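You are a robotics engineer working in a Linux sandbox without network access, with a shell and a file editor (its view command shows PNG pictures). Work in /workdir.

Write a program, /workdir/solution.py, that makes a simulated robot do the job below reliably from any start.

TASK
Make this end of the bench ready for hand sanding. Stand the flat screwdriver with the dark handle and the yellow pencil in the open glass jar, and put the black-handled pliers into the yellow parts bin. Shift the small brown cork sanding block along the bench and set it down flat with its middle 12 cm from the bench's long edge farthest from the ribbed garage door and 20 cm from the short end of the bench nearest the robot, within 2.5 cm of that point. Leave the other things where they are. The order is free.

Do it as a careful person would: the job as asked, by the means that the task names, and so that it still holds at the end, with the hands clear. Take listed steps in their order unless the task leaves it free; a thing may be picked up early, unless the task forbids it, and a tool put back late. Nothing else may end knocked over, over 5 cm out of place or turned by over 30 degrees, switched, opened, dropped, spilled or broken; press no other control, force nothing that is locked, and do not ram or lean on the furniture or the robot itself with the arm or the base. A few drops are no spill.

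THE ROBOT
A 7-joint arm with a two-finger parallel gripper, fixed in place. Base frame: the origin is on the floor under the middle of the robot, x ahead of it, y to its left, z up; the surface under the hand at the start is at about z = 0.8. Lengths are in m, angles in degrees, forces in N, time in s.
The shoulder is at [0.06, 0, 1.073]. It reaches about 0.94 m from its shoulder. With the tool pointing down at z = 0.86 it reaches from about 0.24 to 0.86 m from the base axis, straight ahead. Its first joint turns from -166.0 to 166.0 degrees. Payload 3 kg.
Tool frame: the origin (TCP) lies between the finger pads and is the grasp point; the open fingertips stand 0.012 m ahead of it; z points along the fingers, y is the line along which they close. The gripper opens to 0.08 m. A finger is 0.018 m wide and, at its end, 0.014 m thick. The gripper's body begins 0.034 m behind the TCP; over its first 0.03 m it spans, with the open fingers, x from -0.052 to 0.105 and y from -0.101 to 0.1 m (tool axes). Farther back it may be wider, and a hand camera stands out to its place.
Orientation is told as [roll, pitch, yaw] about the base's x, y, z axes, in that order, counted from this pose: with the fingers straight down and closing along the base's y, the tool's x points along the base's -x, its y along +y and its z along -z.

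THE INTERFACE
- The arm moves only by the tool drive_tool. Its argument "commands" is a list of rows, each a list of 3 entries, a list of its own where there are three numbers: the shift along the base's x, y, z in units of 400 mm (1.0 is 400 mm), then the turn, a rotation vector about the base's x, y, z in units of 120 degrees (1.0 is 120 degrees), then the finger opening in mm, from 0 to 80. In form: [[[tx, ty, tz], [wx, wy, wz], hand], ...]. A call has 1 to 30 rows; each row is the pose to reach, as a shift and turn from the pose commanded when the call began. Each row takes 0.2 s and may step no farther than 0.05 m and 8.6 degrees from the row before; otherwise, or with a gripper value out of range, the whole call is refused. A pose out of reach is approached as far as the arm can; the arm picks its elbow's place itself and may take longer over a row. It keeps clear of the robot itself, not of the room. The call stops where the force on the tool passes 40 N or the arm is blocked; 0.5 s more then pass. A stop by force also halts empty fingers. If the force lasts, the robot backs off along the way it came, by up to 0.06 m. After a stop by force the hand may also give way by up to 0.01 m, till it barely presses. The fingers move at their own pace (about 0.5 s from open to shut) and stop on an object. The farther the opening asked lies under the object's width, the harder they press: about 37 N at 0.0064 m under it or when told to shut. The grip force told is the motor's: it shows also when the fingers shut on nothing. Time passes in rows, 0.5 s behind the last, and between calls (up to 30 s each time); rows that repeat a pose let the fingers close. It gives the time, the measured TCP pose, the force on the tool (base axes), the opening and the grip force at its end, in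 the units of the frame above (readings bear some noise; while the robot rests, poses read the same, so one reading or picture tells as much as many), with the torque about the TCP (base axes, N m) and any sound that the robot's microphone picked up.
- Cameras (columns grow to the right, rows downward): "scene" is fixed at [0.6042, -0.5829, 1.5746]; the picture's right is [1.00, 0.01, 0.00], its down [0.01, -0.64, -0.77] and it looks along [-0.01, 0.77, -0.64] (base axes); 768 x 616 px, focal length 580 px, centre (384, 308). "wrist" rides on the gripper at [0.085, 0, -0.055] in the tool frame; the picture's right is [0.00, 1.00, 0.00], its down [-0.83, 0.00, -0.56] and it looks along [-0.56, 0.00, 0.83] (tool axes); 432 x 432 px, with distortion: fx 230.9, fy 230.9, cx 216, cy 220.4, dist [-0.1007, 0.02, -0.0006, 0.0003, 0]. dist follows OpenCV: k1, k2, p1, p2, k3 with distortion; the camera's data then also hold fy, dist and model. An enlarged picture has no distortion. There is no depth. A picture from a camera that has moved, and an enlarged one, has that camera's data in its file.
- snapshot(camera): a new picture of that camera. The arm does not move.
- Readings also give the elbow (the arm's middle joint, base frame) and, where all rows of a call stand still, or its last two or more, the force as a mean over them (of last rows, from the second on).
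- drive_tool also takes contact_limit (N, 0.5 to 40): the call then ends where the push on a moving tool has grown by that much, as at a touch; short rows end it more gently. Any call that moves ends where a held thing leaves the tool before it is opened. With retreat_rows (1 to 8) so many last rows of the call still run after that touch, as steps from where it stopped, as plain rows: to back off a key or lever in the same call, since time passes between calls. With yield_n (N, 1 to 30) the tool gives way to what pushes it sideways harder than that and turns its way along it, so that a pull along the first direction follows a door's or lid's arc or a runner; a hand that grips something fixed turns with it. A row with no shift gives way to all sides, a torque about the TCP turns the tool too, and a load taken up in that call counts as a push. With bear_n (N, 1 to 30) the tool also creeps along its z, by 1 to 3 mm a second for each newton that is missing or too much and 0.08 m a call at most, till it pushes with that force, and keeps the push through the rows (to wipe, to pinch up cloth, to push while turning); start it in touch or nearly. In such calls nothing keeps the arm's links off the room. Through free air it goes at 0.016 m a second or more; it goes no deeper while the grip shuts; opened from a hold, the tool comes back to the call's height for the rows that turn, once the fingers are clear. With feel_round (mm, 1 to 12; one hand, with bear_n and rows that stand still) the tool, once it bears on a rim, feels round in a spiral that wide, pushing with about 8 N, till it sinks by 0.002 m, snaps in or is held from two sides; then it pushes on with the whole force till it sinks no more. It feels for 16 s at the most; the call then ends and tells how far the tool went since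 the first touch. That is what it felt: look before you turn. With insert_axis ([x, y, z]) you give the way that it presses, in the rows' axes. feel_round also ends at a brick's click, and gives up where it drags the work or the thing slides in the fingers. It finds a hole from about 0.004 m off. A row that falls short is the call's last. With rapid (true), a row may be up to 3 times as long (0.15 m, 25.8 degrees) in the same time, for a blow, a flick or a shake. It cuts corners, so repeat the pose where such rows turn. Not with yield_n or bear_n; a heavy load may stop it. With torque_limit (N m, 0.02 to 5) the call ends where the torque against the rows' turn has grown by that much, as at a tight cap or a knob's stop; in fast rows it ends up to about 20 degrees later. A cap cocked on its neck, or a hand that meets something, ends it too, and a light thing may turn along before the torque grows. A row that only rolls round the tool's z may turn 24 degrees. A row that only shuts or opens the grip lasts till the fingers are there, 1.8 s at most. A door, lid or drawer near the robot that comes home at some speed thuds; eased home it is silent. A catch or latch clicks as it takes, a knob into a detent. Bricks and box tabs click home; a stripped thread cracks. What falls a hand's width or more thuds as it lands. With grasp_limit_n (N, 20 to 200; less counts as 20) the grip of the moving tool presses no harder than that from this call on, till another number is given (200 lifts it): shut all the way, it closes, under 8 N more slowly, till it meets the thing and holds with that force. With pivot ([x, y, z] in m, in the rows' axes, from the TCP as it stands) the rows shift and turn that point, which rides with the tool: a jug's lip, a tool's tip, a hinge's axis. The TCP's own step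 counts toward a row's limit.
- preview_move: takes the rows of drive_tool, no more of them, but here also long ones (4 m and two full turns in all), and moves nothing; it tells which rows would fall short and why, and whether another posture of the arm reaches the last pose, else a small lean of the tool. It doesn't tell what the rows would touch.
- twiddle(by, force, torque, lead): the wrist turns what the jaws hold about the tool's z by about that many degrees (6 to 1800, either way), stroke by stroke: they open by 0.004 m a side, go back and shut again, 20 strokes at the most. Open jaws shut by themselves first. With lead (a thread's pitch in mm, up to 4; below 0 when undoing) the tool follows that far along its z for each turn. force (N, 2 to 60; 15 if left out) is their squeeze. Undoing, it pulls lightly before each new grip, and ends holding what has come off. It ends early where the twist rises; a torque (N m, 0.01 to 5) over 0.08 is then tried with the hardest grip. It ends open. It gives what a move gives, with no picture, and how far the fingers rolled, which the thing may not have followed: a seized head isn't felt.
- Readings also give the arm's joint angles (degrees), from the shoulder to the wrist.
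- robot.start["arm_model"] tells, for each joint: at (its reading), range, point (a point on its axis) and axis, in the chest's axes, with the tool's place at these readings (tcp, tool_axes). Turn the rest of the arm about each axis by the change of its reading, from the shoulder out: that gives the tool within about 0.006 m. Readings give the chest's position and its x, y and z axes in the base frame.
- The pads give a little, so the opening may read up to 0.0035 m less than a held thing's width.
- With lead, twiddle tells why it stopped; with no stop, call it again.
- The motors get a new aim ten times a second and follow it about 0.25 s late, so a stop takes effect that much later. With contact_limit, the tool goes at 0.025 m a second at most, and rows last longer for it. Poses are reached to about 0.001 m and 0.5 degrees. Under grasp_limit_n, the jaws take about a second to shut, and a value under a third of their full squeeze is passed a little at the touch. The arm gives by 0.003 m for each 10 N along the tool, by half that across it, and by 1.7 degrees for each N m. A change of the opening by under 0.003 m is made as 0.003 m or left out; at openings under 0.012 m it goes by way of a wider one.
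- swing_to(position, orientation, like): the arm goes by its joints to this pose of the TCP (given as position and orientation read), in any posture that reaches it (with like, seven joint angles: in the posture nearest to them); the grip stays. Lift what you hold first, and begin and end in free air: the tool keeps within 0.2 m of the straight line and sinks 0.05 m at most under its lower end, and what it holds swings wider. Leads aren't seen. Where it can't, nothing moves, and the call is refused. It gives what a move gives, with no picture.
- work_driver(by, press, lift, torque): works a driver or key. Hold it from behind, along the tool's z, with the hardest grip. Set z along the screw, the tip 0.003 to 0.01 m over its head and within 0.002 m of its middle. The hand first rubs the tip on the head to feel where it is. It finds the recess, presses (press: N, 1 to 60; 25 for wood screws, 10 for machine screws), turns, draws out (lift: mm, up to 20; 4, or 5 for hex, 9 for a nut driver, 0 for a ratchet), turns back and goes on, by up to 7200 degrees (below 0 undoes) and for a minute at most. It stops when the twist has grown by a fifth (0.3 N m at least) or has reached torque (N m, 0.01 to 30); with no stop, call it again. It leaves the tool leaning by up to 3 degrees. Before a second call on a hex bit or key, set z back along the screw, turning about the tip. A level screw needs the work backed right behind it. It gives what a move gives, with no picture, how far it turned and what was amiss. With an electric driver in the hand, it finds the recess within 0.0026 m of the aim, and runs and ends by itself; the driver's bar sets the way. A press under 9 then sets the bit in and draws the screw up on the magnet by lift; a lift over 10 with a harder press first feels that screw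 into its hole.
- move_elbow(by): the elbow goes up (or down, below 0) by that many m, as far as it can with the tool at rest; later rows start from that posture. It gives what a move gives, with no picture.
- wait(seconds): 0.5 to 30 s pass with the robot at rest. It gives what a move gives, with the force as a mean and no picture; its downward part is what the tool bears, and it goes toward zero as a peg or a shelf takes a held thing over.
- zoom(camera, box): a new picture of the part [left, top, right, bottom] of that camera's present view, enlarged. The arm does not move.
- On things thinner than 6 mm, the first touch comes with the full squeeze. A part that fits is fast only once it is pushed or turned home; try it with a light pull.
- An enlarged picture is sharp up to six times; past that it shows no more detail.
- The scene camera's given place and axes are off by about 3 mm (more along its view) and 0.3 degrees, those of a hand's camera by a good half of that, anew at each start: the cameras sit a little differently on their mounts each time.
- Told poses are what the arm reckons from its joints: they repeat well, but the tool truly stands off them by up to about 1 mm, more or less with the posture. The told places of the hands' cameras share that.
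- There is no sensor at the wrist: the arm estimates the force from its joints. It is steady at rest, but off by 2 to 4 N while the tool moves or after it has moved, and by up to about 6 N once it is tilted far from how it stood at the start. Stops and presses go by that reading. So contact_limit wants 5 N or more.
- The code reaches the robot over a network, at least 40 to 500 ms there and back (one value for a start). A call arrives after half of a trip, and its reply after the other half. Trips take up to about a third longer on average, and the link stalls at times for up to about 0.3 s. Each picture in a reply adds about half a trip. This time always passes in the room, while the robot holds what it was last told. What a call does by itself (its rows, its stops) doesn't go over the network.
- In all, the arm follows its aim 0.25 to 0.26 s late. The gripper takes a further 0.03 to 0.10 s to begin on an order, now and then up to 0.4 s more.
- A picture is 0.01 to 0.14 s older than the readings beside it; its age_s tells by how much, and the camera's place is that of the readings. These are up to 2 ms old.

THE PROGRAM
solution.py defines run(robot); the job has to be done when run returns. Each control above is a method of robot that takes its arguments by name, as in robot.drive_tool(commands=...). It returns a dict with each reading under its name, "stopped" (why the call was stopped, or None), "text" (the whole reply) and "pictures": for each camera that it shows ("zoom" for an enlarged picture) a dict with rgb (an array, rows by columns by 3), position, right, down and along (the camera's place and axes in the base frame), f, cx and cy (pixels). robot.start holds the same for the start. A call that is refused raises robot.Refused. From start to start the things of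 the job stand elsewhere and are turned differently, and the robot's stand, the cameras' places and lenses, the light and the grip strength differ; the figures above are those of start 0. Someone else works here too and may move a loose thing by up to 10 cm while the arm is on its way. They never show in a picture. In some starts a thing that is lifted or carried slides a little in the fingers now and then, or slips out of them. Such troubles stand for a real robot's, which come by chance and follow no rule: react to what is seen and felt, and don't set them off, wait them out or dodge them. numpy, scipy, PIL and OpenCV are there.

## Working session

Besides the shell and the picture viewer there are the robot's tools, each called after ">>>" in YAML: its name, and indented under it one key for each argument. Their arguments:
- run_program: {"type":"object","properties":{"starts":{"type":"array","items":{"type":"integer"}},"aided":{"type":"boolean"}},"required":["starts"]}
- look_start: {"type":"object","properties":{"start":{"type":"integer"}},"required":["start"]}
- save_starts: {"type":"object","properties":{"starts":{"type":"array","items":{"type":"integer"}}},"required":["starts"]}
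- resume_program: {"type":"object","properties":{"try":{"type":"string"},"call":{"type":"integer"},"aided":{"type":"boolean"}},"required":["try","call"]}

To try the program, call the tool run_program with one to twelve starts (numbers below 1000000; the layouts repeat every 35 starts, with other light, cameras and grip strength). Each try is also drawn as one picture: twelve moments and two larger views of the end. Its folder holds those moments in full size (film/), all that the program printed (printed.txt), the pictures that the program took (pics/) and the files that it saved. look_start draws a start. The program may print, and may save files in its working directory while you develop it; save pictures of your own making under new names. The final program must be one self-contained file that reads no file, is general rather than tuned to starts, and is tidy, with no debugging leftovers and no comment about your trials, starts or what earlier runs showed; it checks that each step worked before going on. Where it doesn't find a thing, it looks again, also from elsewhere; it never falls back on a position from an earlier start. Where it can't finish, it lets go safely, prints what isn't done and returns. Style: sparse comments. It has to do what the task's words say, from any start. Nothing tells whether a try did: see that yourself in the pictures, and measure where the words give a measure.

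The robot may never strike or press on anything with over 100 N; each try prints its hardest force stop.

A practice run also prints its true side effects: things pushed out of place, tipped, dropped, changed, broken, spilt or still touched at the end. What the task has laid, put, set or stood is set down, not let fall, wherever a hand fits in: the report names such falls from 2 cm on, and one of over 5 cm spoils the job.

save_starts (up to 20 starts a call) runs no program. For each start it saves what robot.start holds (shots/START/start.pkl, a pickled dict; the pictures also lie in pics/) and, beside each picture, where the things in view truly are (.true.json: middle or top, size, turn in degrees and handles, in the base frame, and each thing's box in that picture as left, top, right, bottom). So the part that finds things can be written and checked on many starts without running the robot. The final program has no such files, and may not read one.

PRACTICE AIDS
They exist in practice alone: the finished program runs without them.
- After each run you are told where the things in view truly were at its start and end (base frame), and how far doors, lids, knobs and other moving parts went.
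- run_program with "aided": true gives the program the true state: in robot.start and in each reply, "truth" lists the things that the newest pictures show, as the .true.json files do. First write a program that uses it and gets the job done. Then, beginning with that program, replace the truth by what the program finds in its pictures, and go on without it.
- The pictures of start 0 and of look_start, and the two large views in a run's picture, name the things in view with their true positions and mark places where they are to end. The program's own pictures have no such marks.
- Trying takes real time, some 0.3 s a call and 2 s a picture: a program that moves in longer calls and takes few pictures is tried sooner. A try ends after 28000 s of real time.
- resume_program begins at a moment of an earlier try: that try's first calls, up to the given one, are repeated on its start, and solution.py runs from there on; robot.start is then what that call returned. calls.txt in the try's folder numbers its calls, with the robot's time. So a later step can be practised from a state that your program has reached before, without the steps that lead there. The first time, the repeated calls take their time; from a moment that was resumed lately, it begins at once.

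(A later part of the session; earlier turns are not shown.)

```bash
cd /workdir && wc -l src/*.py dev/*.py && cat src/a_head.py src/b_arm.py
```

```text
    90 src/a_head.py
   156 src/b_arm.py
   126 src/c_shapes.py
   368 src/d_plan.py
   158 src/e_view.py
   151 src/f_bench.py
   210 src/g_things.py
   390 src/h_job.py
    36 dev/collect.py
    45 dev/common.py
    73 dev/exp1.py
    78 dev/exp2.py
    11 dev/inh.py
     8 dev/lg.py
    64 dev/lib.py
    53 dev/spy.py
    24 dev/sum.py
     9 dev/t_b.py
    11 dev/t_c.py
    20 dev/t_col.py
    16 dev/t_d.py
    16 dev/t_ik.py
    11 dev/t_o.py
     7 dev/t_p.py
    24 dev/t_plan.py
    12 dev/t_q.py
     7 dev/t_r.py
    19 dev/t_s.py
    16 dev/t_x.py
    10 dev/vw.py
  2219 total
"""Tidy the end of the bench: pencil and screwdriver into the jar, pliers into the bin, cork block to its place."""
import contextlib

import cv2
import numpy as np
from scipy import ndimage, optimize, spatial
from scipy.spatial.transform import Rotation

UP = np.array([0.0, 0.0, 1.0])
TOOL_DOWN = np.diag([-1.0, 1.0, -1.0])

BENCH_Z = 0.8
BENCH_WIDTH = 0.84
GOAL_FROM_END, GOAL_FROM_EDGE = 0.20, 0.12
JAR_HEIGHT, JAR_FLOOR, JAR_MOUTH, JAR_RIM, JAR_RADIUS = 0.158, 0.007, 0.041, 0.0428, 0.048
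BIN_LENGTH, BIN_WIDTH, BIN_HEIGHT, BIN_LIP, BIN_FLOOR = 0.235, 0.15, 0.125, 0.07, 0.003
BLOCK_LENGTH, BLOCK_WIDTH, BLOCK_HEIGHT = 0.11, 0.062, 0.03


class Trouble(Exception):
    """A step did not work out; the job may try it again."""


# ---------------------------------------------------------------- geometry

def turn(axis, angle):
    """Rigid transforms for turns about the x, y or z axis."""
    angle = np.asarray(angle, float)
    i, j = {"x": (1, 2), "y": (2, 0), "z": (0, 1)}[axis]
    out = np.tile(np.eye(4), angle.shape + (1, 1))
    out[..., i, i] = out[..., j, j] = np.cos(angle)
    out[..., j, i], out[..., i, j] = np.sin(angle), -np.sin(angle)
    return out


def shift(x=0.0, y=0.0, z=0.0):
    offset = np.stack(np.broadcast_arrays(x, y, z), -1)
    out = np.tile(np.eye(4), offset.shape[:-1] + (1, 1))
    out[..., :3, 3] = offset
    return out


def frame(rotation, position):
    out = np.eye(4)
    out[:3, :3], out[:3, 3] = rotation, position
    return out


def flat(x, y, heading=0.0):
    """Frame on the bench top."""
    return shift(x, y, BENCH_Z) @ turn("z", heading)


def heading(pose):
    return np.arctan2(pose[..., 1, 0], pose[..., 0, 0])


def apply(pose, points):
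    return np.asarray(points) @ np.swapaxes(pose[..., :3, :3], -1, -2) + pose[..., None, :3, 3]


def unit(v):
    return v / np.maximum(np.linalg.norm(v, axis=-1, keepdims=True), 1e-9)


def rotvec(a, b):
    """Rotation vector, in base axes, that turns pose a into pose b."""
    return Rotation.from_matrix(b[..., :3, :3] @ np.swapaxes(a[..., :3, :3], -1, -2)).as_rotvec()


def apart(a, b):
    return np.linalg.norm(b[..., :3, 3] - a[..., :3, 3], axis=-1), np.linalg.norm(rotvec(a, b), axis=-1)


def blend(a, b, t):
    return frame(Rotation.from_rotvec(t * rotvec(a, b)).as_matrix() @ a[:3, :3], (1 - t) * a[:3, 3] + t * b[:3, 3])


def combos(*values):
    return [v.ravel() for v in np.meshgrid(*values, indexing="ij")]


def span(low, high, step):
    return np.linspace(low, high, int(np.ceil(abs(high - low) / step - 1e-6)) + 1)


def circle(count):
    angle = np.arange(count) * 2 * np.pi / count
    return np.c_[np.cos(angle), np.sin(angle), np.zeros(count)]


# ---------------------------------------------------------------- arm

FELL_SHORT = "the arm fell short"
WRIST_BEHIND_TOOL, WRIST_OFF_AXIS = 0.21, 0.088
EASY_STRETCH, FULL_STRETCH = 0.7, 0.711


class Kinematics:
    def __init__(self, start):
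        model = start["arm_model"]
        chest = frame(np.array(start["chest axes"]).T, start["chest position"])
        self.points = apply(chest, model["point"])
        self.axes = unit(np.array(model["axis"]) @ chest[:3, :3].T)
        self.tool = chest @ frame(Rotation.from_matrix(np.array(model["tool_axes"]).T).as_matrix(), model["tcp"])
        self.at = np.radians(model["at"])
        self.low, self.high = np.radians(model["range"]).T
        self.low[3] = np.radians(44)  # the elbow stays short of full stretch
        self.shoulder = self.points[1]

    def forward(self, q):
        """Tool poses, joint points and joint axes for rows of joint angles."""
        pose = np.tile(np.eye(4), (len(q), 1, 1))
        points, axes = [], []
        for point, axis, angle in zip(self.points, self.axes, (q - self.at).T):
            points.append(pose[:, :3, :3] @ point + pose[:, :3, 3])
            axes.append(pose[:, :3, :3] @ axis)
            step = np.tile(np.eye(4), (len(q), 1, 1))
            step[:, :3, :3] = Rotation.from_rotvec(angle[:, None] * axis).as_matrix()
            step[:, :3, 3] = point - step[:, :3, :3] @ point
            pose = pose @ step
        return pose @ self.tool, np.stack(points, 1), np.stack(axes, 1)

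    def bearing(self, points):
        return np.arctan2(points[..., 1] - self.shoulder[1], points[..., 0] - self.shoulder[0])

    def stretch(self, poses):
        """The least distance from shoulder to wrist that each pose takes."""
        offset = self.shoulder - poses[..., :3, 3] + WRIST_BEHIND_TOOL * poses[..., :3, 2]
        along = (offset * poses[..., :3, 2]).sum(-1)
        return np.hypot(along, np.linalg.norm(np.cross(offset, poses[..., :3, 2]), axis=-1) - WRIST_OFF_AXIS)

    def raised(self, poses, heights):
        """The poses higher up, and drawn in where that would overstretch the arm."""
        limit = np.maximum(self.stretch(poses), EASY_STRETCH)
        poses = shift(z=heights) @ poses
        inward = unit((self.shoulder - poses[..., :3, 3]) * [1, 1, 0])
        for _ in range(3):
            poses[..., :3, 3] += inward * np.maximum(0, self.stretch(poses) - limit)[..., None]
        return poses

    def solve(self, poses, seed=None):
        """Elbow-up joint angles for the poses, and how awkward each is (infinite when out of reach)."""
        if seed is None:
            bearing = self.bearing(poses[:, :3, 3] - 0.2 * poses[:, :3, 2])
            r = poses[:, :3, :3] @ TOOL_DOWN
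            yaw = np.arctan2(r[:, 1, 0] - r[:, 0, 1], r[:, 0, 0] + r[:, 1, 1])
            middle = (self.low[6] + self.high[6]) / 2
            q = np.tile(np.radians([0.0, 10, 0, 105, 0, 65, 0]), (len(poses), 1))
            q[:, 0], q[:, 6] = bearing, (bearing - yaw - middle + np.pi) % (2 * np.pi) - np.pi + middle
        else:
            q = np.array(np.broadcast_to(seed, (len(poses), 7)))
        for step in range(36):
            tool, points, axes = self.forward(q)
            error = np.c_[poses[:, :3, 3] - tool[:, :3, 3], 0.3 * rotvec(tool, poses)]
            jacobian = np.concatenate([np.cross(axes, tool[:, None, :3, 3] - points), 0.3 * axes], 2)
            ease = -q * np.array([0, 0, 0.5, 0, 0.08, 0, 0]) * (step < 26)
            error -= np.einsum("nji,nj->ni", jacobian, ease)
            normal = np.swapaxes(jacobian, 1, 2) @ jacobian + 1e-4 * np.eye(6)
            move = ease + (jacobian @ np.linalg.solve(normal, error[..., None]))[..., 0]
            q = np.clip(q + move / np.maximum(1, np.abs(move).max(1, keepdims=True) / 0.3), self.low, self.high)
        distance, angle = apart(self.forward(q)[0], poses)
        room = np.degrees(np.minimum(q - self.low, self.high - q))
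        cost = (np.maximum(0, 1 - room / [25, 25, 25, 14, 25, 60, 35]) ** 2 @ [1, 1, 1, 1, 1, 3, 2]
                + 0.2 * q[:, 4] ** 2 + 0.2 * q[:, 2] ** 2)
        reached = (distance < 0.001) & (angle < 0.01) & (np.delete(room, 3, 1).min(1) > 6)
        return q, np.where(reached, cost, np.inf)

    def solids(self, q):
        """Convex hulls round the links, for blanking them out of pictures."""
        tool, points, axes = (a[0] for a in self.forward(q[None]))
        ball = np.vstack([circle(8), circle(8)[:, [0, 2, 1]], circle(8)[:, [2, 0, 1]]])
        knots = [points[1] - 0.33 * UP, points[1], points[3], points[5], points[6], tool[:3, 3] - 0.14 * tool[:3, 2]]
        radii = (0.11, 0.115, 0.115, 0.1, 0.07, 0.055)
        return [np.vstack([knots[k] + radii[k] * ball, knots[k + 1] + radii[k + 1] * ball]) for k in range(5)]

    def links(self, q):
        """Points on the underside of the wrist and forearm."""
        _, points, axes = self.forward(q)
        elbow, wrist, side = points[:, 3], points[:, 5], axes[:, 5]
        balls = [(wrist + k * side, 0.058) for k in (-0.075, 0, 0.075)]
        balls += [(wrist + t * (elbow - wrist) + k * side, 0.05) for t in (0.25, 0.5, 0.8) for k in (-0.06, 0.06)]
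        shell = np.vstack([circle(10), circle(8) * 0.7 - UP * 0.71, -UP])
        return np.concatenate([centre[:, None] + radius * shell for centre, radius in balls], 1)


class Arm:
    def __init__(self, robot):
        self.robot = robot
        self.kinematics = Kinematics(robot.start)
        self.grip = 0.08
        self.read(robot.start)

    def read(self, reply, aim=None):
        orientation = Rotation.from_euler("xyz", reply["orientation"], degrees=True).as_matrix()
        self.pose = frame(orientation @ TOOL_DOWN, reply["position"])
        self.joints = np.radians(reply["joint angles"])
        self.opening = reply["opening"]
        self.force = np.array(reply["wrist_force"])
        self.aim = self.pose
        if aim is not None and not reply["stopped"] and self.is_at(aim):
            self.aim = aim
        return reply["stopped"]

    def is_at(self, pose):
        distance, angle = apart(self.pose, pose)
        return distance < 0.005 and angle < 0.035

    def rows(self, poses):
        return [[((p[:3, 3] - self.aim[:3, 3]) / 0.4).tolist(), (np.degrees(rotvec(self.aim, p)) / 120).tolist(),
                 float(np.clip(self.grip * 1000, 0, 80))] for p in poses]

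    def follow(self, poses, step=0.035, **options):
        """Drive through the poses; gives the reason if the arm stopped early."""
        path, last = [], self.aim
        for pose in poses:
            distance, angle = apart(last, pose)
            count = int(max(distance / step, angle / np.radians(7))) + 1
            path += [blend(last, pose, (k + 1) / count) for k in range(count)]
            last = pose
        while path:
            part = path[:30]
            part = part[:next((k for k, p in enumerate(part) if apart(self.aim, p)[1] > 2.9), 30)]
            path = path[len(part):]
            stopped = self.read(self.robot.drive_tool(commands=self.rows(part), **options), part[-1])
            if stopped:
                return stopped
            if not self.is_at(part[-1]):
                self.read(self.robot.wait(seconds=0.5), part[-1])
                if not self.is_at(part[-1]):
                    return FELL_SHORT
        return None

    def set_grip(self, opening):
        self.grip = opening
        self.follow([self.aim] * 4)

    def swing(self, pose, joints):
        angles = Rotation.from_matrix(pose[:3, :3] @ TOOL_DOWN).as_euler("xyz", degrees=True)
        try:
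            reply = self.robot.swing_to(position=pose[:3, 3].tolist(), orientation=angles.tolist(),
                                        like=np.degrees(joints).tolist())
        except self.robot.Refused as refusal:
            return str(refusal)
        return self.read(reply, pose) or (None if self.is_at(pose) else FELL_SHORT)
```

```bash
cd /workdir && cat src/c_shapes.py src/d_plan.py
```

```text
# ---------------------------------------------------------------- shapes

def tapered_box(levels, step):
    """Surface points of a solid given as (z, x_low, x_high, y_low, y_high) levels."""
    levels = np.array(levels, float)
    points = []
    for k, (a, b) in enumerate(zip(levels, levels[1:])):
        ts = span(0, 1, step / abs(b[0] - a[0]))
        for t in ts:
            z, x0, x1, y0, y1 = a + t * (b - a)
            x, y = combos(span(x0, x1, step), span(y0, y1, step))
            cap = (k == 0 and t == 0) or (k == len(levels) - 2 and t == 1)
            keep = cap | np.isin(x, (x0, x1)) | np.isin(y, (y0, y1))
            points.append(np.c_[x, y, np.full(len(x), z)][keep])
    return np.vstack(points)


FINGER = tapered_box([(0.012, -0.009, 0.009, 0, 0.0148), (-0.005, -0.009, 0.009, 0, 0.015),
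                      (-0.022, -0.0105, 0.0105, 0.012, 0.0265), (-0.034, -0.0105, 0.0105, 0.012, 0.0265)], 0.0065)
PALM = np.vstack([
    tapered_box([(-0.034, -0.019, 0.019, -0.1, 0.1), (-0.05, -0.023, 0.023, -0.104, 0.104)], 0.009),
    tapered_box([(-0.06, -0.025, 0.025, -0.104, 0.104), (-0.1, -0.032, 0.032, -0.104, 0.104),
                 (-0.16, -0.04, 0.04, -0.1, 0.1)], 0.022)])
FITTINGS = [
    tapered_box([(-0.044, -0.053, -0.03, -0.017, 0.017), (-0.084, -0.053, -0.03, -0.017, 0.017)], 0.01),
    tapered_box([(-0.048, 0.085, 0.1, -0.014, 0.014), (-0.06, 0.073, 0.107, -0.014, 0.014),
                 (-0.09, 0.073, 0.107, -0.014, 0.014)], 0.012),
    np.array([(0.03 + 0.045 * t, y, -0.087 + 0.02 * t) for t in span(0, 1, 0.2) for y in (-0.006, 0.006)]),
    np.vstack([0.048 * circle(14) + z * UP for z in span(-0.1, -0.29, 0.03)])]
HAND_BODY = np.vstack([PALM] + FITTINGS)
PAD_Z = 0.0035
CAMERA = frame(np.array([[0, 1, 0], [-0.829, 0, -0.559], [-0.559, 0, 0.829]]).T, [0.085, 0, -0.055])


def fingers(opening):
    finger = FINGER + [0, opening / 2, 0]
    return [finger, finger * [1, -1, 1]]


def hand_points(opening):
    return np.vstack(fingers(opening) + [HAND_BODY])


class Tool:
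    """A long thing made of tubes, each a list of (x, y, radius) stations; +x is its working end."""

    def __init__(self, name, tubes, axis_height, pitch=0.0):
        self.name = name
        self.tubes = [np.array(t, float) for t in tubes]
        self.resting = shift(z=axis_height) @ turn("y", pitch)
        self.reach = max(t[:, 0].max() for t in self.tubes)
        self.balls = np.vstack([np.c_[[np.interp(span(t[0, 0], t[-1, 0], 0.004), t[:, 0], c) for c in t.T]].T
                                for t in self.tubes])

    def points(self, grow=0.0):
        around = np.roll(circle(8), 1, axis=1)
        return np.vstack([[x, y, 0] + (r + grow) * around for x, y, r in self.balls[::2].tolist() + [self.balls[-1]]])

    def width(self, x):
        near = self.balls[np.abs(self.balls[:, 0] - x) < 0.008]
        return 2 * (np.abs(near[:, 1]) + near[:, 2]).max() if len(near) else 0.0


PENCIL = Tool("pencil", [[(-0.0735, 0, 0.0036), (0.057, 0, 0.0038), (0.0735, 0, 0.0008)]], 0.0037)
SCREWDRIVER = Tool("screwdriver", [[
    (-0.1075, 0, 0.009), (-0.103, 0, 0.0135), (-0.085, 0, 0.0157), (-0.043, 0, 0.0157), (-0.02, 0, 0.0108),
    (-0.006, 0, 0.0125), (0.003, 0, 0.008), (0.005, 0, 0.003), (0.1075, 0, 0.003)]], 0.0125, np.radians(3))
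PLIERS = Tool("pliers", [
    [(-0.0865, 0.0205 * k, 0.0058), (-0.04, 0.0208 * k, 0.0062), (-0.01, 0.0185 * k, 0.0066),
     (0.013, 0.0145 * k, 0.0068), (0.016, 0.0135 * k, 0.004), (0.036, 0.007 * k, 0.005),
     (0.069, 0.0062 * k, 0.0062), (0.0865, 0.0035 * k, 0.0035)] for k in (-1, 1)], 0.0075)

# Boxes (x_low, x_high, y_low, y_high, height) in the thing's own frame.
BLOCK_BOXES = [(-BLOCK_LENGTH / 2, BLOCK_LENGTH / 2, -BLOCK_WIDTH / 2, BLOCK_WIDTH / 2, BLOCK_HEIGHT)]
SANDER_BOXES = [(-0.065, 0.122, -0.055, 0.055, 0.05), (-0.02, 0.12, -0.04, 0.04, 0.177), (-0.115, 0, -0.022, 0.022, 0.165),
                (-0.085, 0.138, -0.058, 0.058, 0.026), (-0.18, -0.11, -0.012, 0.012, 0.13)]
BIN_BOXES = [(-0.1175, 0.1175, -0.075, -0.068, BIN_HEIGHT), (-0.1175, 0.1175, 0.068, 0.075, BIN_HEIGHT),
             (-0.1175, -0.105, -0.075, 0.075, BIN_HEIGHT), (0.11, 0.1175, -0.075, 0.075, BIN_HEIGHT),
             (-0.1175, 0.1175, -0.075, 0.075, BIN_FLOOR)]


class Terrain:
    """Heights of whatever the hand has to stay above."""
    CELL, HALF = 0.002, 1.3

    def __init__(self, level=0.0):
        self.heights = np.full((int(2 * self.HALF / self.CELL),) * 2, BENCH_Z + level, np.float32)

    def cells(self, points):
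        index = np.clip(((points[..., :2] + self.HALF) / self.CELL).astype(np.int32), 0, len(self.heights) - 1)
        return index[..., 0], index[..., 1]

    def window(self, pose, radius):
        """The cells round a pose, and their coordinates in its frame."""
        low = np.clip(((pose[:2, 3] - radius + self.HALF) / self.CELL).astype(int), 0, len(self.heights))
        high = np.clip(low + int(2 * radius / self.CELL) + 2, 0, len(self.heights))
        x, y = np.meshgrid(*[(np.arange(a, b) + 0.5) * self.CELL - self.HALF - c
                             for a, b, c in zip(low, high, pose[:2, 3])], indexing="ij")
        c, s = np.cos(heading(pose)), np.sin(heading(pose))
        return self.heights[low[0]:high[0], low[1]:high[1]], c * x + s * y, c * y - s * x

    def add_boxes(self, pose, boxes, side, top):
        cells, x, y = self.window(pose, 1.5 * np.abs(boxes)[:, :4].max() + side)
        for x0, x1, y0, y1, height in boxes:
            inside = np.hypot(x - np.clip(x, x0, x1), y - np.clip(y, y0, y1)) <= side
            cells[inside] = np.maximum(cells[inside], BENCH_Z + height + (top if height > 0.01 else 0))

    def add_ring(self, pose, inner, outer, height):
        cells, x, y = self.window(pose, outer)
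        inside = (np.hypot(x, y) >= inner) & (np.hypot(x, y) <= outer)
        cells[inside] = np.maximum(cells[inside], BENCH_Z + height)

    def add_tool(self, pose, tool, side, top):
        for centre, radius in zip(apply(pose, tool.balls * [1, 1, 0]), tool.balls[:, 2]):
            self.add_ring(shift(*centre), 0, radius + side, centre[2] - BENCH_Z + radius + top)

    def clearance(self, points):
        """How far each set of points could sink."""
        return (points[..., 2] - self.heights[self.cells(points)]).min(-1)

    def gap(self, poses, points):
        poses, points = poses.reshape(-1, 4, 4).astype(np.float32), points.astype(np.float32)
        return np.concatenate([self.clearance(apply(poses[k:k + 400], points)) for k in range(0, len(poses), 400)]
                              + [np.zeros(0)])



# ---------------------------------------------------------------- planning

TOOLS = {tool.name: tool for tool in (PENCIL, SCREWDRIVER, PLIERS)}
CONTAINERS = {"pencil": "jar", "screwdriver": "jar", "pliers": "bin"}
HELD_WIDTHS = {"pencil": (0.003, 0.011), "screwdriver": (0.018, 0.036), "pliers": (0.018, 0.062), "block": (0.054, 0.074)}
OPEN_TO_TAKE = {"pencil": 0.026, "screwdriver": 0.05, "pliers": 0.076, "block": 0.08}
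OPEN_TO_LEAVE = {"pencil": 0.014, "screwdriver": 0.046, "pliers": 0.066, "block": 0.08}
TRAVEL_HEIGHT = 0.18
PIVOT = np.radians(7)


def body_points(name, grow=0.0):
    if name in TOOLS:
        return TOOLS[name].points(grow)
    x, y = BLOCK_LENGTH / 2 + grow, BLOCK_WIDTH / 2 + grow
    return tapered_box([(0, -x, x, -y, y), (BLOCK_HEIGHT, -x, x, -y, y)], 0.01)


def resting(name):
    return TOOLS[name].resting if name in TOOLS else np.eye(4)


def half_length(name):
    return TOOLS[name].reach if name in TOOLS else BLOCK_LENGTH / 2


def loaded_hand(name, hold):
    return np.vstack([hand_points(OPEN_TO_LEAVE[name]), apply(np.linalg.inv(hold), body_points(name))])


def holds(name, stations, tilts, skews=(0,), offsets=(0,)):
    """Tool poses in the frame of a lying thing, for pads at the stations and fingers leaning by the tilts."""
    station, tilt, skew, offset, flip = combos(stations, np.radians(tilts), np.radians(skews), offsets, (0, np.pi))
    corner = 0.0085 * np.cos(tilt) + 0.009 * np.abs(np.sin(tilt))
    middle = {"pencil": 0, "screwdriver": 0.0145, "pliers": 0, "block": 0.015}[name]
    pads = shift(station, offset, np.maximum(middle, corner + 0.001))
    poses = pads @ turn("z", skew) @ turn("y", -tilt) @ turn("z", flip) @ frame(TOOL_DOWN, PAD_Z * UP)
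    return np.linalg.inv(resting(name)) @ poses


# Holds by one end reach down into a container; holds near the middle carry a thing from place to place.
END_HOLDS = {
    "pencil": np.vstack([holds("pencil", [-0.059], [0, 20, 32, 45]), holds("pencil", [0.048], [-32, -45])]),
    "screwdriver": holds("screwdriver", [-0.075], [-15, 0, 15, 30, 42]),
    "pliers": holds("pliers", [-0.066], [0, 15, 30, 42]),
}
LEVEL_HOLDS = {
    "pencil": holds("pencil", [0, -0.03, 0.03, -0.055, 0.05], [0, -20, 20, -40, 40], [0, -20, 20]),
    "screwdriver": holds("screwdriver", [-0.045, -0.08, -0.012], [0, -20, 20, -40, 40], [0, -15, 15]),
    "pliers": np.vstack([holds("pliers", [-0.015, -0.04, -0.07], [0, -20, 20, -40, 40], [0, -10, 10]),
                         holds("pliers", [0.05], [0, -20, 20, -40, 40], [0, -15, 15], [0, -0.017, 0.017])]),
    "block": holds("block", [0, -0.022, 0.022, -0.042, 0.042], [0, -15, 15, -30, 30, -43, 43], [0, -9, 9, -16, 16]),
}


def pads_of(hold):
    return hold[:3, 3] + PAD_Z * hold[:3, 2]


def tilt_of(hold):
    return np.arctan2(hold[0, 2], -hold[2, 2])


def swung(hold, angle):
    """The hold after the thing has turned between the pads; a positive angle lowers its working end."""
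    return shift(*pads_of(hold)) @ turn("y", -angle) @ shift(*-pads_of(hold)) @ hold


def aligned(hold):
    """The hold after a tool has lined itself up between the closing pads."""
    x, y, z = pads_of(hold)
    return shift(x, 0, z) @ turn("z", np.arctan(hold[0, 1] / hold[1, 1])) @ shift(-x, -y, -z) @ hold


def easing(places, hold, tip, steeper, pivot):
    """Tool poses that set a thing's tip down and then lower the rest of it round the tip, to places @ hold.

    On the way the thing's slope lessens by steeper, and it turns between the pads by pivot."""
    lead = np.sign(tip) * PIVOT
    share = np.linspace(1, 0, 7).reshape((-1,) + (1,) * (places.ndim - 2))
    poses = places @ shift(tip) @ turn("y", share * (steeper + lead)) @ shift(-tip) @ swung(hold, share * (pivot + lead))
    return shift(z=0.008 * share ** 4) @ poses


def jar_places(name, hold):
    """Poses of a tool standing on the jar's floor, and how far its middle would sink from each."""
    bearing, lean, foot = combos(np.radians(np.arange(0, 360, 12)), np.radians([-21, -16, -8, 0, 6, 12, 17, 21]),
                                 span(-0.024, 0.024, 0.006))
    end = -np.sign(hold[0, 3])
    poses = (turn("z", bearing) @ shift(foot, 0, JAR_FLOOR + 0.001) @ turn("y", np.pi / 2 - lean)
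             @ turn("z", (end < 0) * np.pi) @ shift(-end * TOOLS[name].reach))
    return poses, 0.075 * (np.cos(lean) - np.cos(0.55)) + 0.05 * np.abs(foot)


def bin_places():
    """Poses of the pliers with the nose on the bin's floor, their slopes, and how far their middle would sink."""
    bearing, slope, x, y, roll = combos(np.radians(np.arange(0, 360, 15)),
                                        np.radians([27, 30, 33, 37, 42, 48, 55, 62, 70]),
                                        span(-0.08, 0.08, 0.02), span(-0.04, 0.04, 0.02), np.radians([-32, -16, 0, 16, 32]))
    noses = shift(x, y, BIN_FLOOR + 0.003) @ turn("z", bearing)
    poses = noses @ turn("y", slope) @ turn("x", roll) @ shift(-PLIERS.reach)
    handles = np.abs(apply(noses, [(-0.16, 0, 0)])[:, 0, :2]) + 0.02
    leaning = np.clip((handles - [BIN_LENGTH / 2, BIN_WIDTH / 2]).max(1), 0, 0.08)
    return poses, slope, poses[:, 2, 3] + 0.05 * np.hypot(*poses[:, :2, 3].T) + 0.015 * np.abs(roll) + 0.3 * leaning


def cheapest(cost, extra):
    """The least of cost + extra(indices), and its index; extra is worked out only while it can matter."""
    best, order = (np.inf, None), np.argsort(cost)
    for batch in np.split(order, np.arange(200, len(order), 200))[:15]:
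        if not len(batch) or cost[batch[0]] >= best[0] - 0.2:
            break
        total = cost[batch] + extra(batch)
        best = least(best, (total.min(), batch[np.argmin(total)]))
    return best


def least(*plans):
    return min(plans, key=lambda plan: plan[0])


class Planner:
    """Chooses holds and tool poses. Costs are in centimetres of fall, or what is judged as bad as that."""

    def __init__(self, kinematics):
        self.kinematics = kinematics
        self.bench = None
        self.things = {}
        self.standing = {}
        self.clutter = Terrain()
        self.failures = []
        self.margin = 0.011

    def terrain(self, without=None, close=None):
        """Everything but one thing, with a margin; a narrow one round the thing that is being worked on."""
        terrain = Terrain()
        for name, pose in self.things.items():
            side, top = (0.004, 0.004) if name == close else (self.margin, 0.7 * self.margin)
            if name == without:
                continue
            if name in TOOLS:
                terrain.add_tool(pose, TOOLS[name], 0.4 * side, 0.4 * top)
            elif name == "block":
                terrain.add_boxes(pose, BLOCK_BOXES, 0.4 * side, 0.4 * top)
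            elif name == "jar":
                terrain.add_ring(pose, 0, JAR_RADIUS, JAR_FLOOR)
                terrain.add_ring(pose, JAR_MOUTH - side, JAR_RADIUS + self.margin, JAR_HEIGHT + top)
            else:
                terrain.add_boxes(pose, BIN_BOXES if name == "bin" else SANDER_BOXES, side, top)
        if "screwdriver" in self.standing:
            terrain.add_tool(self.things["jar"] @ self.standing["screwdriver"], SCREWDRIVER, self.margin, 0.01)
        return terrain

    def canopy(self):
        """The level above which the hand may travel."""
        canopy = Terrain(TRAVEL_HEIGHT)
        if "sander" in self.things:
            canopy.add_boxes(self.things["sander"], SANDER_BOXES, 0.04, 0.03)
        if "screwdriver" in self.standing:
            canopy.add_ring(self.things["jar"], 0, 0.13, 2 * SCREWDRIVER.reach + 0.025)
        return canopy

    def mark_clutter(self, grid, bare):
        """Treat whatever is neither bare bench nor a known thing as a low obstacle."""
        known = self.terrain()
        near = ndimage.binary_dilation(known.heights[known.cells(grid.points)] > BENCH_Z + 0.001, iterations=14)
        blobs = ndimage.binary_dilation(ndimage.binary_opening(~bare & ~near, iterations=4), iterations=12) & ~near
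        self.clutter = Terrain()
        self.clutter.heights[self.clutter.cells(grid.points[blobs])] = BENCH_Z + 0.035
        self.clutter.heights = ndimage.maximum_filter(self.clutter.heights, 3)

    def on_bench(self, points, margin):
        local = apply(np.linalg.inv(self.bench), points)
        return (local[..., 0] > margin) & (np.abs(local[..., 1]) < BENCH_WIDTH / 2 - margin)

    def fits(self, terrain, poses, points):
        """Which of the tool poses are within reach and clear of everything."""
        free = (self.kinematics.stretch(poses) < FULL_STRETCH) & (poses[:, 2, 2] < -0.1)
        for some in (points[::9], points):
            free[free] = terrain.gap(poses[free], some) > 0
        return free

    def posture(self, terrain, poses, points):
        """Cost of the arm's posture at the poses, and on the way up from them to travel height."""
        q, cost = self.kinematics.solve(poses)
        cost[terrain.clearance(self.kinematics.links(q)) < 0.012] = np.inf
        from_column = np.linalg.norm(apply(poses, HAND_BODY[::5])[..., :2] - self.kinematics.shoulder[:2], axis=-1)
        cost += np.where(from_column.min(1) < 0.14, np.inf, 20 * np.maximum(0, 0.2 - from_column.min(1)))
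        good = np.isfinite(cost)
        if good.any():
            lift = np.maximum(0, -self.canopy().gap(poses[good], points))
            top = self.kinematics.raised(poses[good], lift)
            drawn = np.linalg.norm((top - poses[good])[:, :2, 3], axis=1)
            way = self.kinematics.raised(poses[good][drawn > 0], span(0.15, 1, 0.15)[:, None] * lift[drawn > 0])
            drawn[drawn > 0] += np.where(terrain.gap(way, points).reshape(len(way), -1).min(0) < 0, np.inf, 0)
            cost[good] = np.maximum(cost[good], self.kinematics.solve(top, q[good])[1]) + 10 * drawn
        for failure in self.failures:
            distance, angle = apart(failure, poses)
            cost += 2.5 * ((distance < 0.03) & (angle < 0.25))
        return cost

    def reaching(self, name, poses, terrain):
        """Cost of bringing the open hand down to each of the poses."""
        cost = np.full(len(poses), np.inf)
        points = hand_points(OPEN_TO_TAKE[name])
        free = self.fits(terrain, poses, points)
        if free.any():
            cost[free] = self.posture(terrain, poses[free], points) + 1.5 * (self.clutter.gap(poses[free], HAND_BODY) < 0)
        return cost

    def taking(self, name, options):
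        return self.reaching(name, self.things[name] @ options, self.terrain(close=name))

    def into_jar(self, name, hold):
        """Cost and last stretch of the way that stands a tool in the jar, as deep as the hand allows."""
        terrain = self.terrain(name, "jar")
        poses, settle = jar_places(name, hold)
        poses, cost = self.things["jar"] @ poses, 100 * settle
        if name == "screwdriver" and "pencil" in self.standing:
            pencil = apply(self.things["jar"] @ self.standing["pencil"], body_points("pencil"))
            handle = apply(poses, [(-0.02, 0, 0)])[:, 0]
            cost += 60 * np.maximum(0, 0.035 - np.linalg.norm((handle - pencil[pencil[:, 2].argmax()])[:, :2], axis=1))
        tools = shift(z=-0.004) @ poses @ hold
        gap = np.maximum(0, -terrain.gap(tools, hand_points(OPEN_TO_LEAVE[name])))
        tools = shift(z=gap) @ tools
        fits = (gap < 0.045) & (self.kinematics.stretch(tools) < FULL_STRETCH) & (tools[:, 2, 2] < -0.1)
        fits[fits] = terrain.gap(shift(z=0.012) @ poses[fits], body_points(name, 0.003)) > 0
        cost, k = cheapest(np.where(fits, cost + 150 * gap, np.inf),
                           lambda some: self.posture(terrain, tools[some], loaded_hand(name, hold)))
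        return cost, None if k is None else shift(z=[0.016, 0]) @ tools[k]

    def into_bin(self, hold, hang):
        """Cost and last stretch of the way that lays the pliers in the bin; they sag at slopes under hang."""
        terrain, hand = self.terrain("pliers", "bin"), hand_points(OPEN_TO_LEAVE["pliers"])
        body = body_points("pliers", 0.003)[::3]
        places, slopes, settle = bin_places()
        places = self.things["bin"] @ places
        steeper = np.maximum(PIVOT, hang - slopes)
        best = (np.inf, None)
        for sag, pivot in zip(*combos(np.radians([0, 20, 40]), np.radians([7, 22, 37, 55]))) if hang else [(0, PIVOT)]:
            first, last = swung(hold, sag), swung(hold, sag - pivot)
            cost = 100 * settle + sag + 0.3 * pivot
            k = np.flatnonzero((cost < best[0]) & ((sag == 0) | (steeper > PIVOT)))
            k = k[self.fits(terrain, places[k] @ last, hand)]
            k = k[terrain.gap(shift(z=0.012) @ places[k], body) > 0]
            ways = easing(places[k], last, PLIERS.reach, steeper[k], pivot)
            fits = terrain.gap(shift(z=0.004) @ ways[0] @ np.linalg.inv(first), body) > 0
            for poses in ways[:-1:2]:
                fits[fits] = self.fits(terrain, poses[fits], hand)
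            total, at = cheapest(np.where(fits, cost[k], np.inf), lambda some: np.maximum(
                self.posture(terrain, ways[0, some], loaded_hand("pliers", first)),
                self.posture(terrain, ways[-1, some], hand)))
            if total < best[0]:
                best = (total, ways[:, at])
        return best

    def putting(self, name, hold, hang=0.0):
        return self.into_bin(hold, hang) if name == "pliers" else self.into_jar(name, hold)

    def free_places(self, name, around):
        """Poses on the bench, round the given points, at which the thing could lie, and the cost of each."""
        x, y, angle = combos(span(-0.12, 0.12, 0.04), span(-0.12, 0.12, 0.04), np.radians(np.arange(0, 360, 20)))
        poses = np.vstack([flat(point[0] + x, point[1] + y, angle) for point in around])
        near, far = (body_points(name, grow)[::3] * [1, 1, 0] + 0.0015 * UP for grow in (0.012, 0.035))
        terrain = self.terrain(name)
        poses = poses[self.on_bench(apply(poses, near), 0.025).all(1) & (terrain.gap(poses, near) > 0)]
        cost = 4 * (self.clutter.gap(poses, near) < 0) + (terrain.gap(poses, far) < 0)
        return poses @ resting(name), cost + 3 * np.linalg.norm(poses[:, :3, 3] - around[0], axis=1)

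    def carrying(self, name, places, place_cost):
        """Moving a thing level to one of the places: cost, hold and place."""
        options, terrain = LEVEL_HOLDS[name], self.terrain(name)
        skew, tilt, station, offset = np.abs(options[:, (0, 0, 0, 1), (1, 2, 3, 3)]).T
        take_cost = self.taking(name, options) + 6 * skew + 0.5 * tilt + 15 * station + 80 * offset
        best = (np.inf, None, None)
        for k in np.argsort(take_cost):
            if not len(places) or take_cost[k] + np.min(place_cost) >= best[0] - 0.05:
                break
            hold = aligned(options[k]) if name in TOOLS else options[k]
            total = take_cost[k] + place_cost + self.reaching(name, places @ hold, terrain)
            best = least(best, (total.min(), options[k], places[np.argmin(total)]))
        return best

    def laying(self, name, taken, hold, places, cost):
        """Cost, last stretch of the way, and place for laying down a thing that may have sagged since it was taken."""
        terrain, hand = self.terrain(), hand_points(OPEN_TO_TAKE[name])
        level = shift(pads_of(hold)[0] - pads_of(taken)[0]) @ taken
        sag = tilt_of(hold) - tilt_of(taken)
        if abs(sag) > PIVOT:
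            ways = easing(places, level, np.sign(sag) * half_length(name), sag, sag)
        else:
            ways = shift(z=[[0.02], [0]]) @ places @ level
        fits = terrain.gap(shift(z=0.005) @ places, body_points(name)) > 0
        for poses in ways:
            fits[fits] = self.fits(terrain, shift(z=0.003) @ poses[fits], hand)
        total, k = cheapest(np.where(fits, cost, np.inf), lambda some: np.maximum(
            self.posture(terrain, ways[0, some], hand), self.posture(terrain, ways[-1, some], hand)))
        if k is None or np.isinf(total):
            raise Trouble(f"found no room to set the {name} down")
        return np.vstack([ways[:, k], shift(z=[-0.008]) @ ways[-1, k]]), places[k]

    def for_tool(self, name, spare, may_move):
        """The hold to take a tool by, and the places to lay it first if it cannot go straight in."""
        options = END_HOLDS[name]
        put = np.array([self.putting(name, hold)[0] for hold in options])
        direct = put + self.taking(name, options)
        plan = (direct.min(), options[np.argmin(direct)], None)
        if may_move and direct.min() > put.min() + 3:
            places, cost = self.free_places(name, [spare, self.things[name][:3, 3]])
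            terrain = self.terrain(name)
            cost += np.min([put[k] + self.reaching(name, places @ options[k], terrain) for k in np.argsort(put)[:4]], 0)
            few = np.argsort(cost)[:200]
            total, hold, _ = self.carrying(name, places[few], cost[few] + 1.5)
            plan = least(plan, (total, hold, (places[few], cost[few])))
        if np.isinf(plan[0]):
            raise Trouble(f"found no way to bring the {name} into the {CONTAINERS[name]}")
        return plan[1:]

    def for_block(self, goal):
        """The hold to take the block by, and its poses at the goal; it had best lie along the bench."""
        angle = np.radians(np.arange(0, 360, 15))
        places = flat(*goal[:2], heading(self.bench) + angle)
        free = self.terrain("block").gap(shift(z=0.001) @ places, body_points("block")) > 0
        places, cost = places[free], 0.3 * np.abs(np.sin(angle[free]))
        total, hold, _ = self.carrying("block", places, cost)
        if np.isinf(total):
            raise Trouble("found no way to bring the block to its place")
        return hold, (places, cost)

    def viewpoint(self, spot, roll):
        """A tool pose from which the wrist camera looks down on a spot."""
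        lean, spin, distance = combos(np.radians(span(-20, 50, 10)), roll + np.radians(span(-40, 40, 20)), (0.42, 0.48))
        poses = (shift(*spot) @ turn("z", self.kinematics.bearing(spot)) @ turn("y", -lean) @ turn("z", spin)
                 @ shift(z=distance) @ turn("y", np.radians(15)) @ frame(TOOL_DOWN, 0) @ shift(*-CAMERA[:3, 3]))
        cost = self.kinematics.solve(poses)[1] + 3 * lean ** 2 + 0.5 * (spin - roll) ** 2
        cost += 20 * np.maximum(0, 0.3 - np.linalg.norm(poses[:, :2, 3] - self.kinematics.shoulder[:2], axis=1))
        cost[apply(poses, HAND_BODY)[..., 2].min(1) < BENCH_Z + 0.26] = np.inf
        return poses[np.argmin(cost)] if np.isfinite(cost.min()) else None

    def route(self, start, joints, goal, points):
        """Poses up from the start and across, at travel height, to above the goal."""
        canopy = self.canopy()

        def lifted(poses, seeds):
            for _ in range(2):
                poses = self.kinematics.raised(poses, np.maximum(0, -canopy.gap(poses, points)))
            q, cost = self.kinematics.solve(poses, seeds)
            low_links = np.maximum(0, -0.015 - canopy.clearance(self.kinematics.links(q)))
            return self.kinematics.raised(poses, low_links), q, cost

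        ends, q, _ = lifted(np.array([start, goal]), np.vstack([joints, self.kinematics.solve(goal[None])[0]]))
        t = np.linspace(0, 1, int(np.abs(q[1] - q[0]).max() / 0.12 + apart(*ends)[0] / 0.08) + 2)[:, None]
        seeds = q[0] + t * (q[1] - q[0])
        by_joints = self.kinematics.forward(seeds)[0]
        by_joints[[0, -1]] = ends
        straight = by_joints.copy()
        straight[:, :3, 3] = ends[0, :3, 3] + t * (ends[1, :3, 3] - ends[0, :3, 3])
        offset = straight[:, :2, 3] - self.kinematics.shoulder[:2]
        radius = np.linalg.norm(offset, axis=1, keepdims=True)
        straight[:, :2, 3] += unit(offset) * np.maximum(0, min(radius[0, 0], radius[-1, 0], 0.38) - radius)
        path, _, cost = lifted(straight, seeds)
        if np.isinf(cost[1:-1]).any():
            path = lifted(by_joints, seeds)[0]
        heights = path[:, 2, 3]
        path[1:-1] = self.kinematics.raised(path, ndimage.maximum_filter1d(heights, 3) - heights)[1:-1]
        return path, q[1]
```

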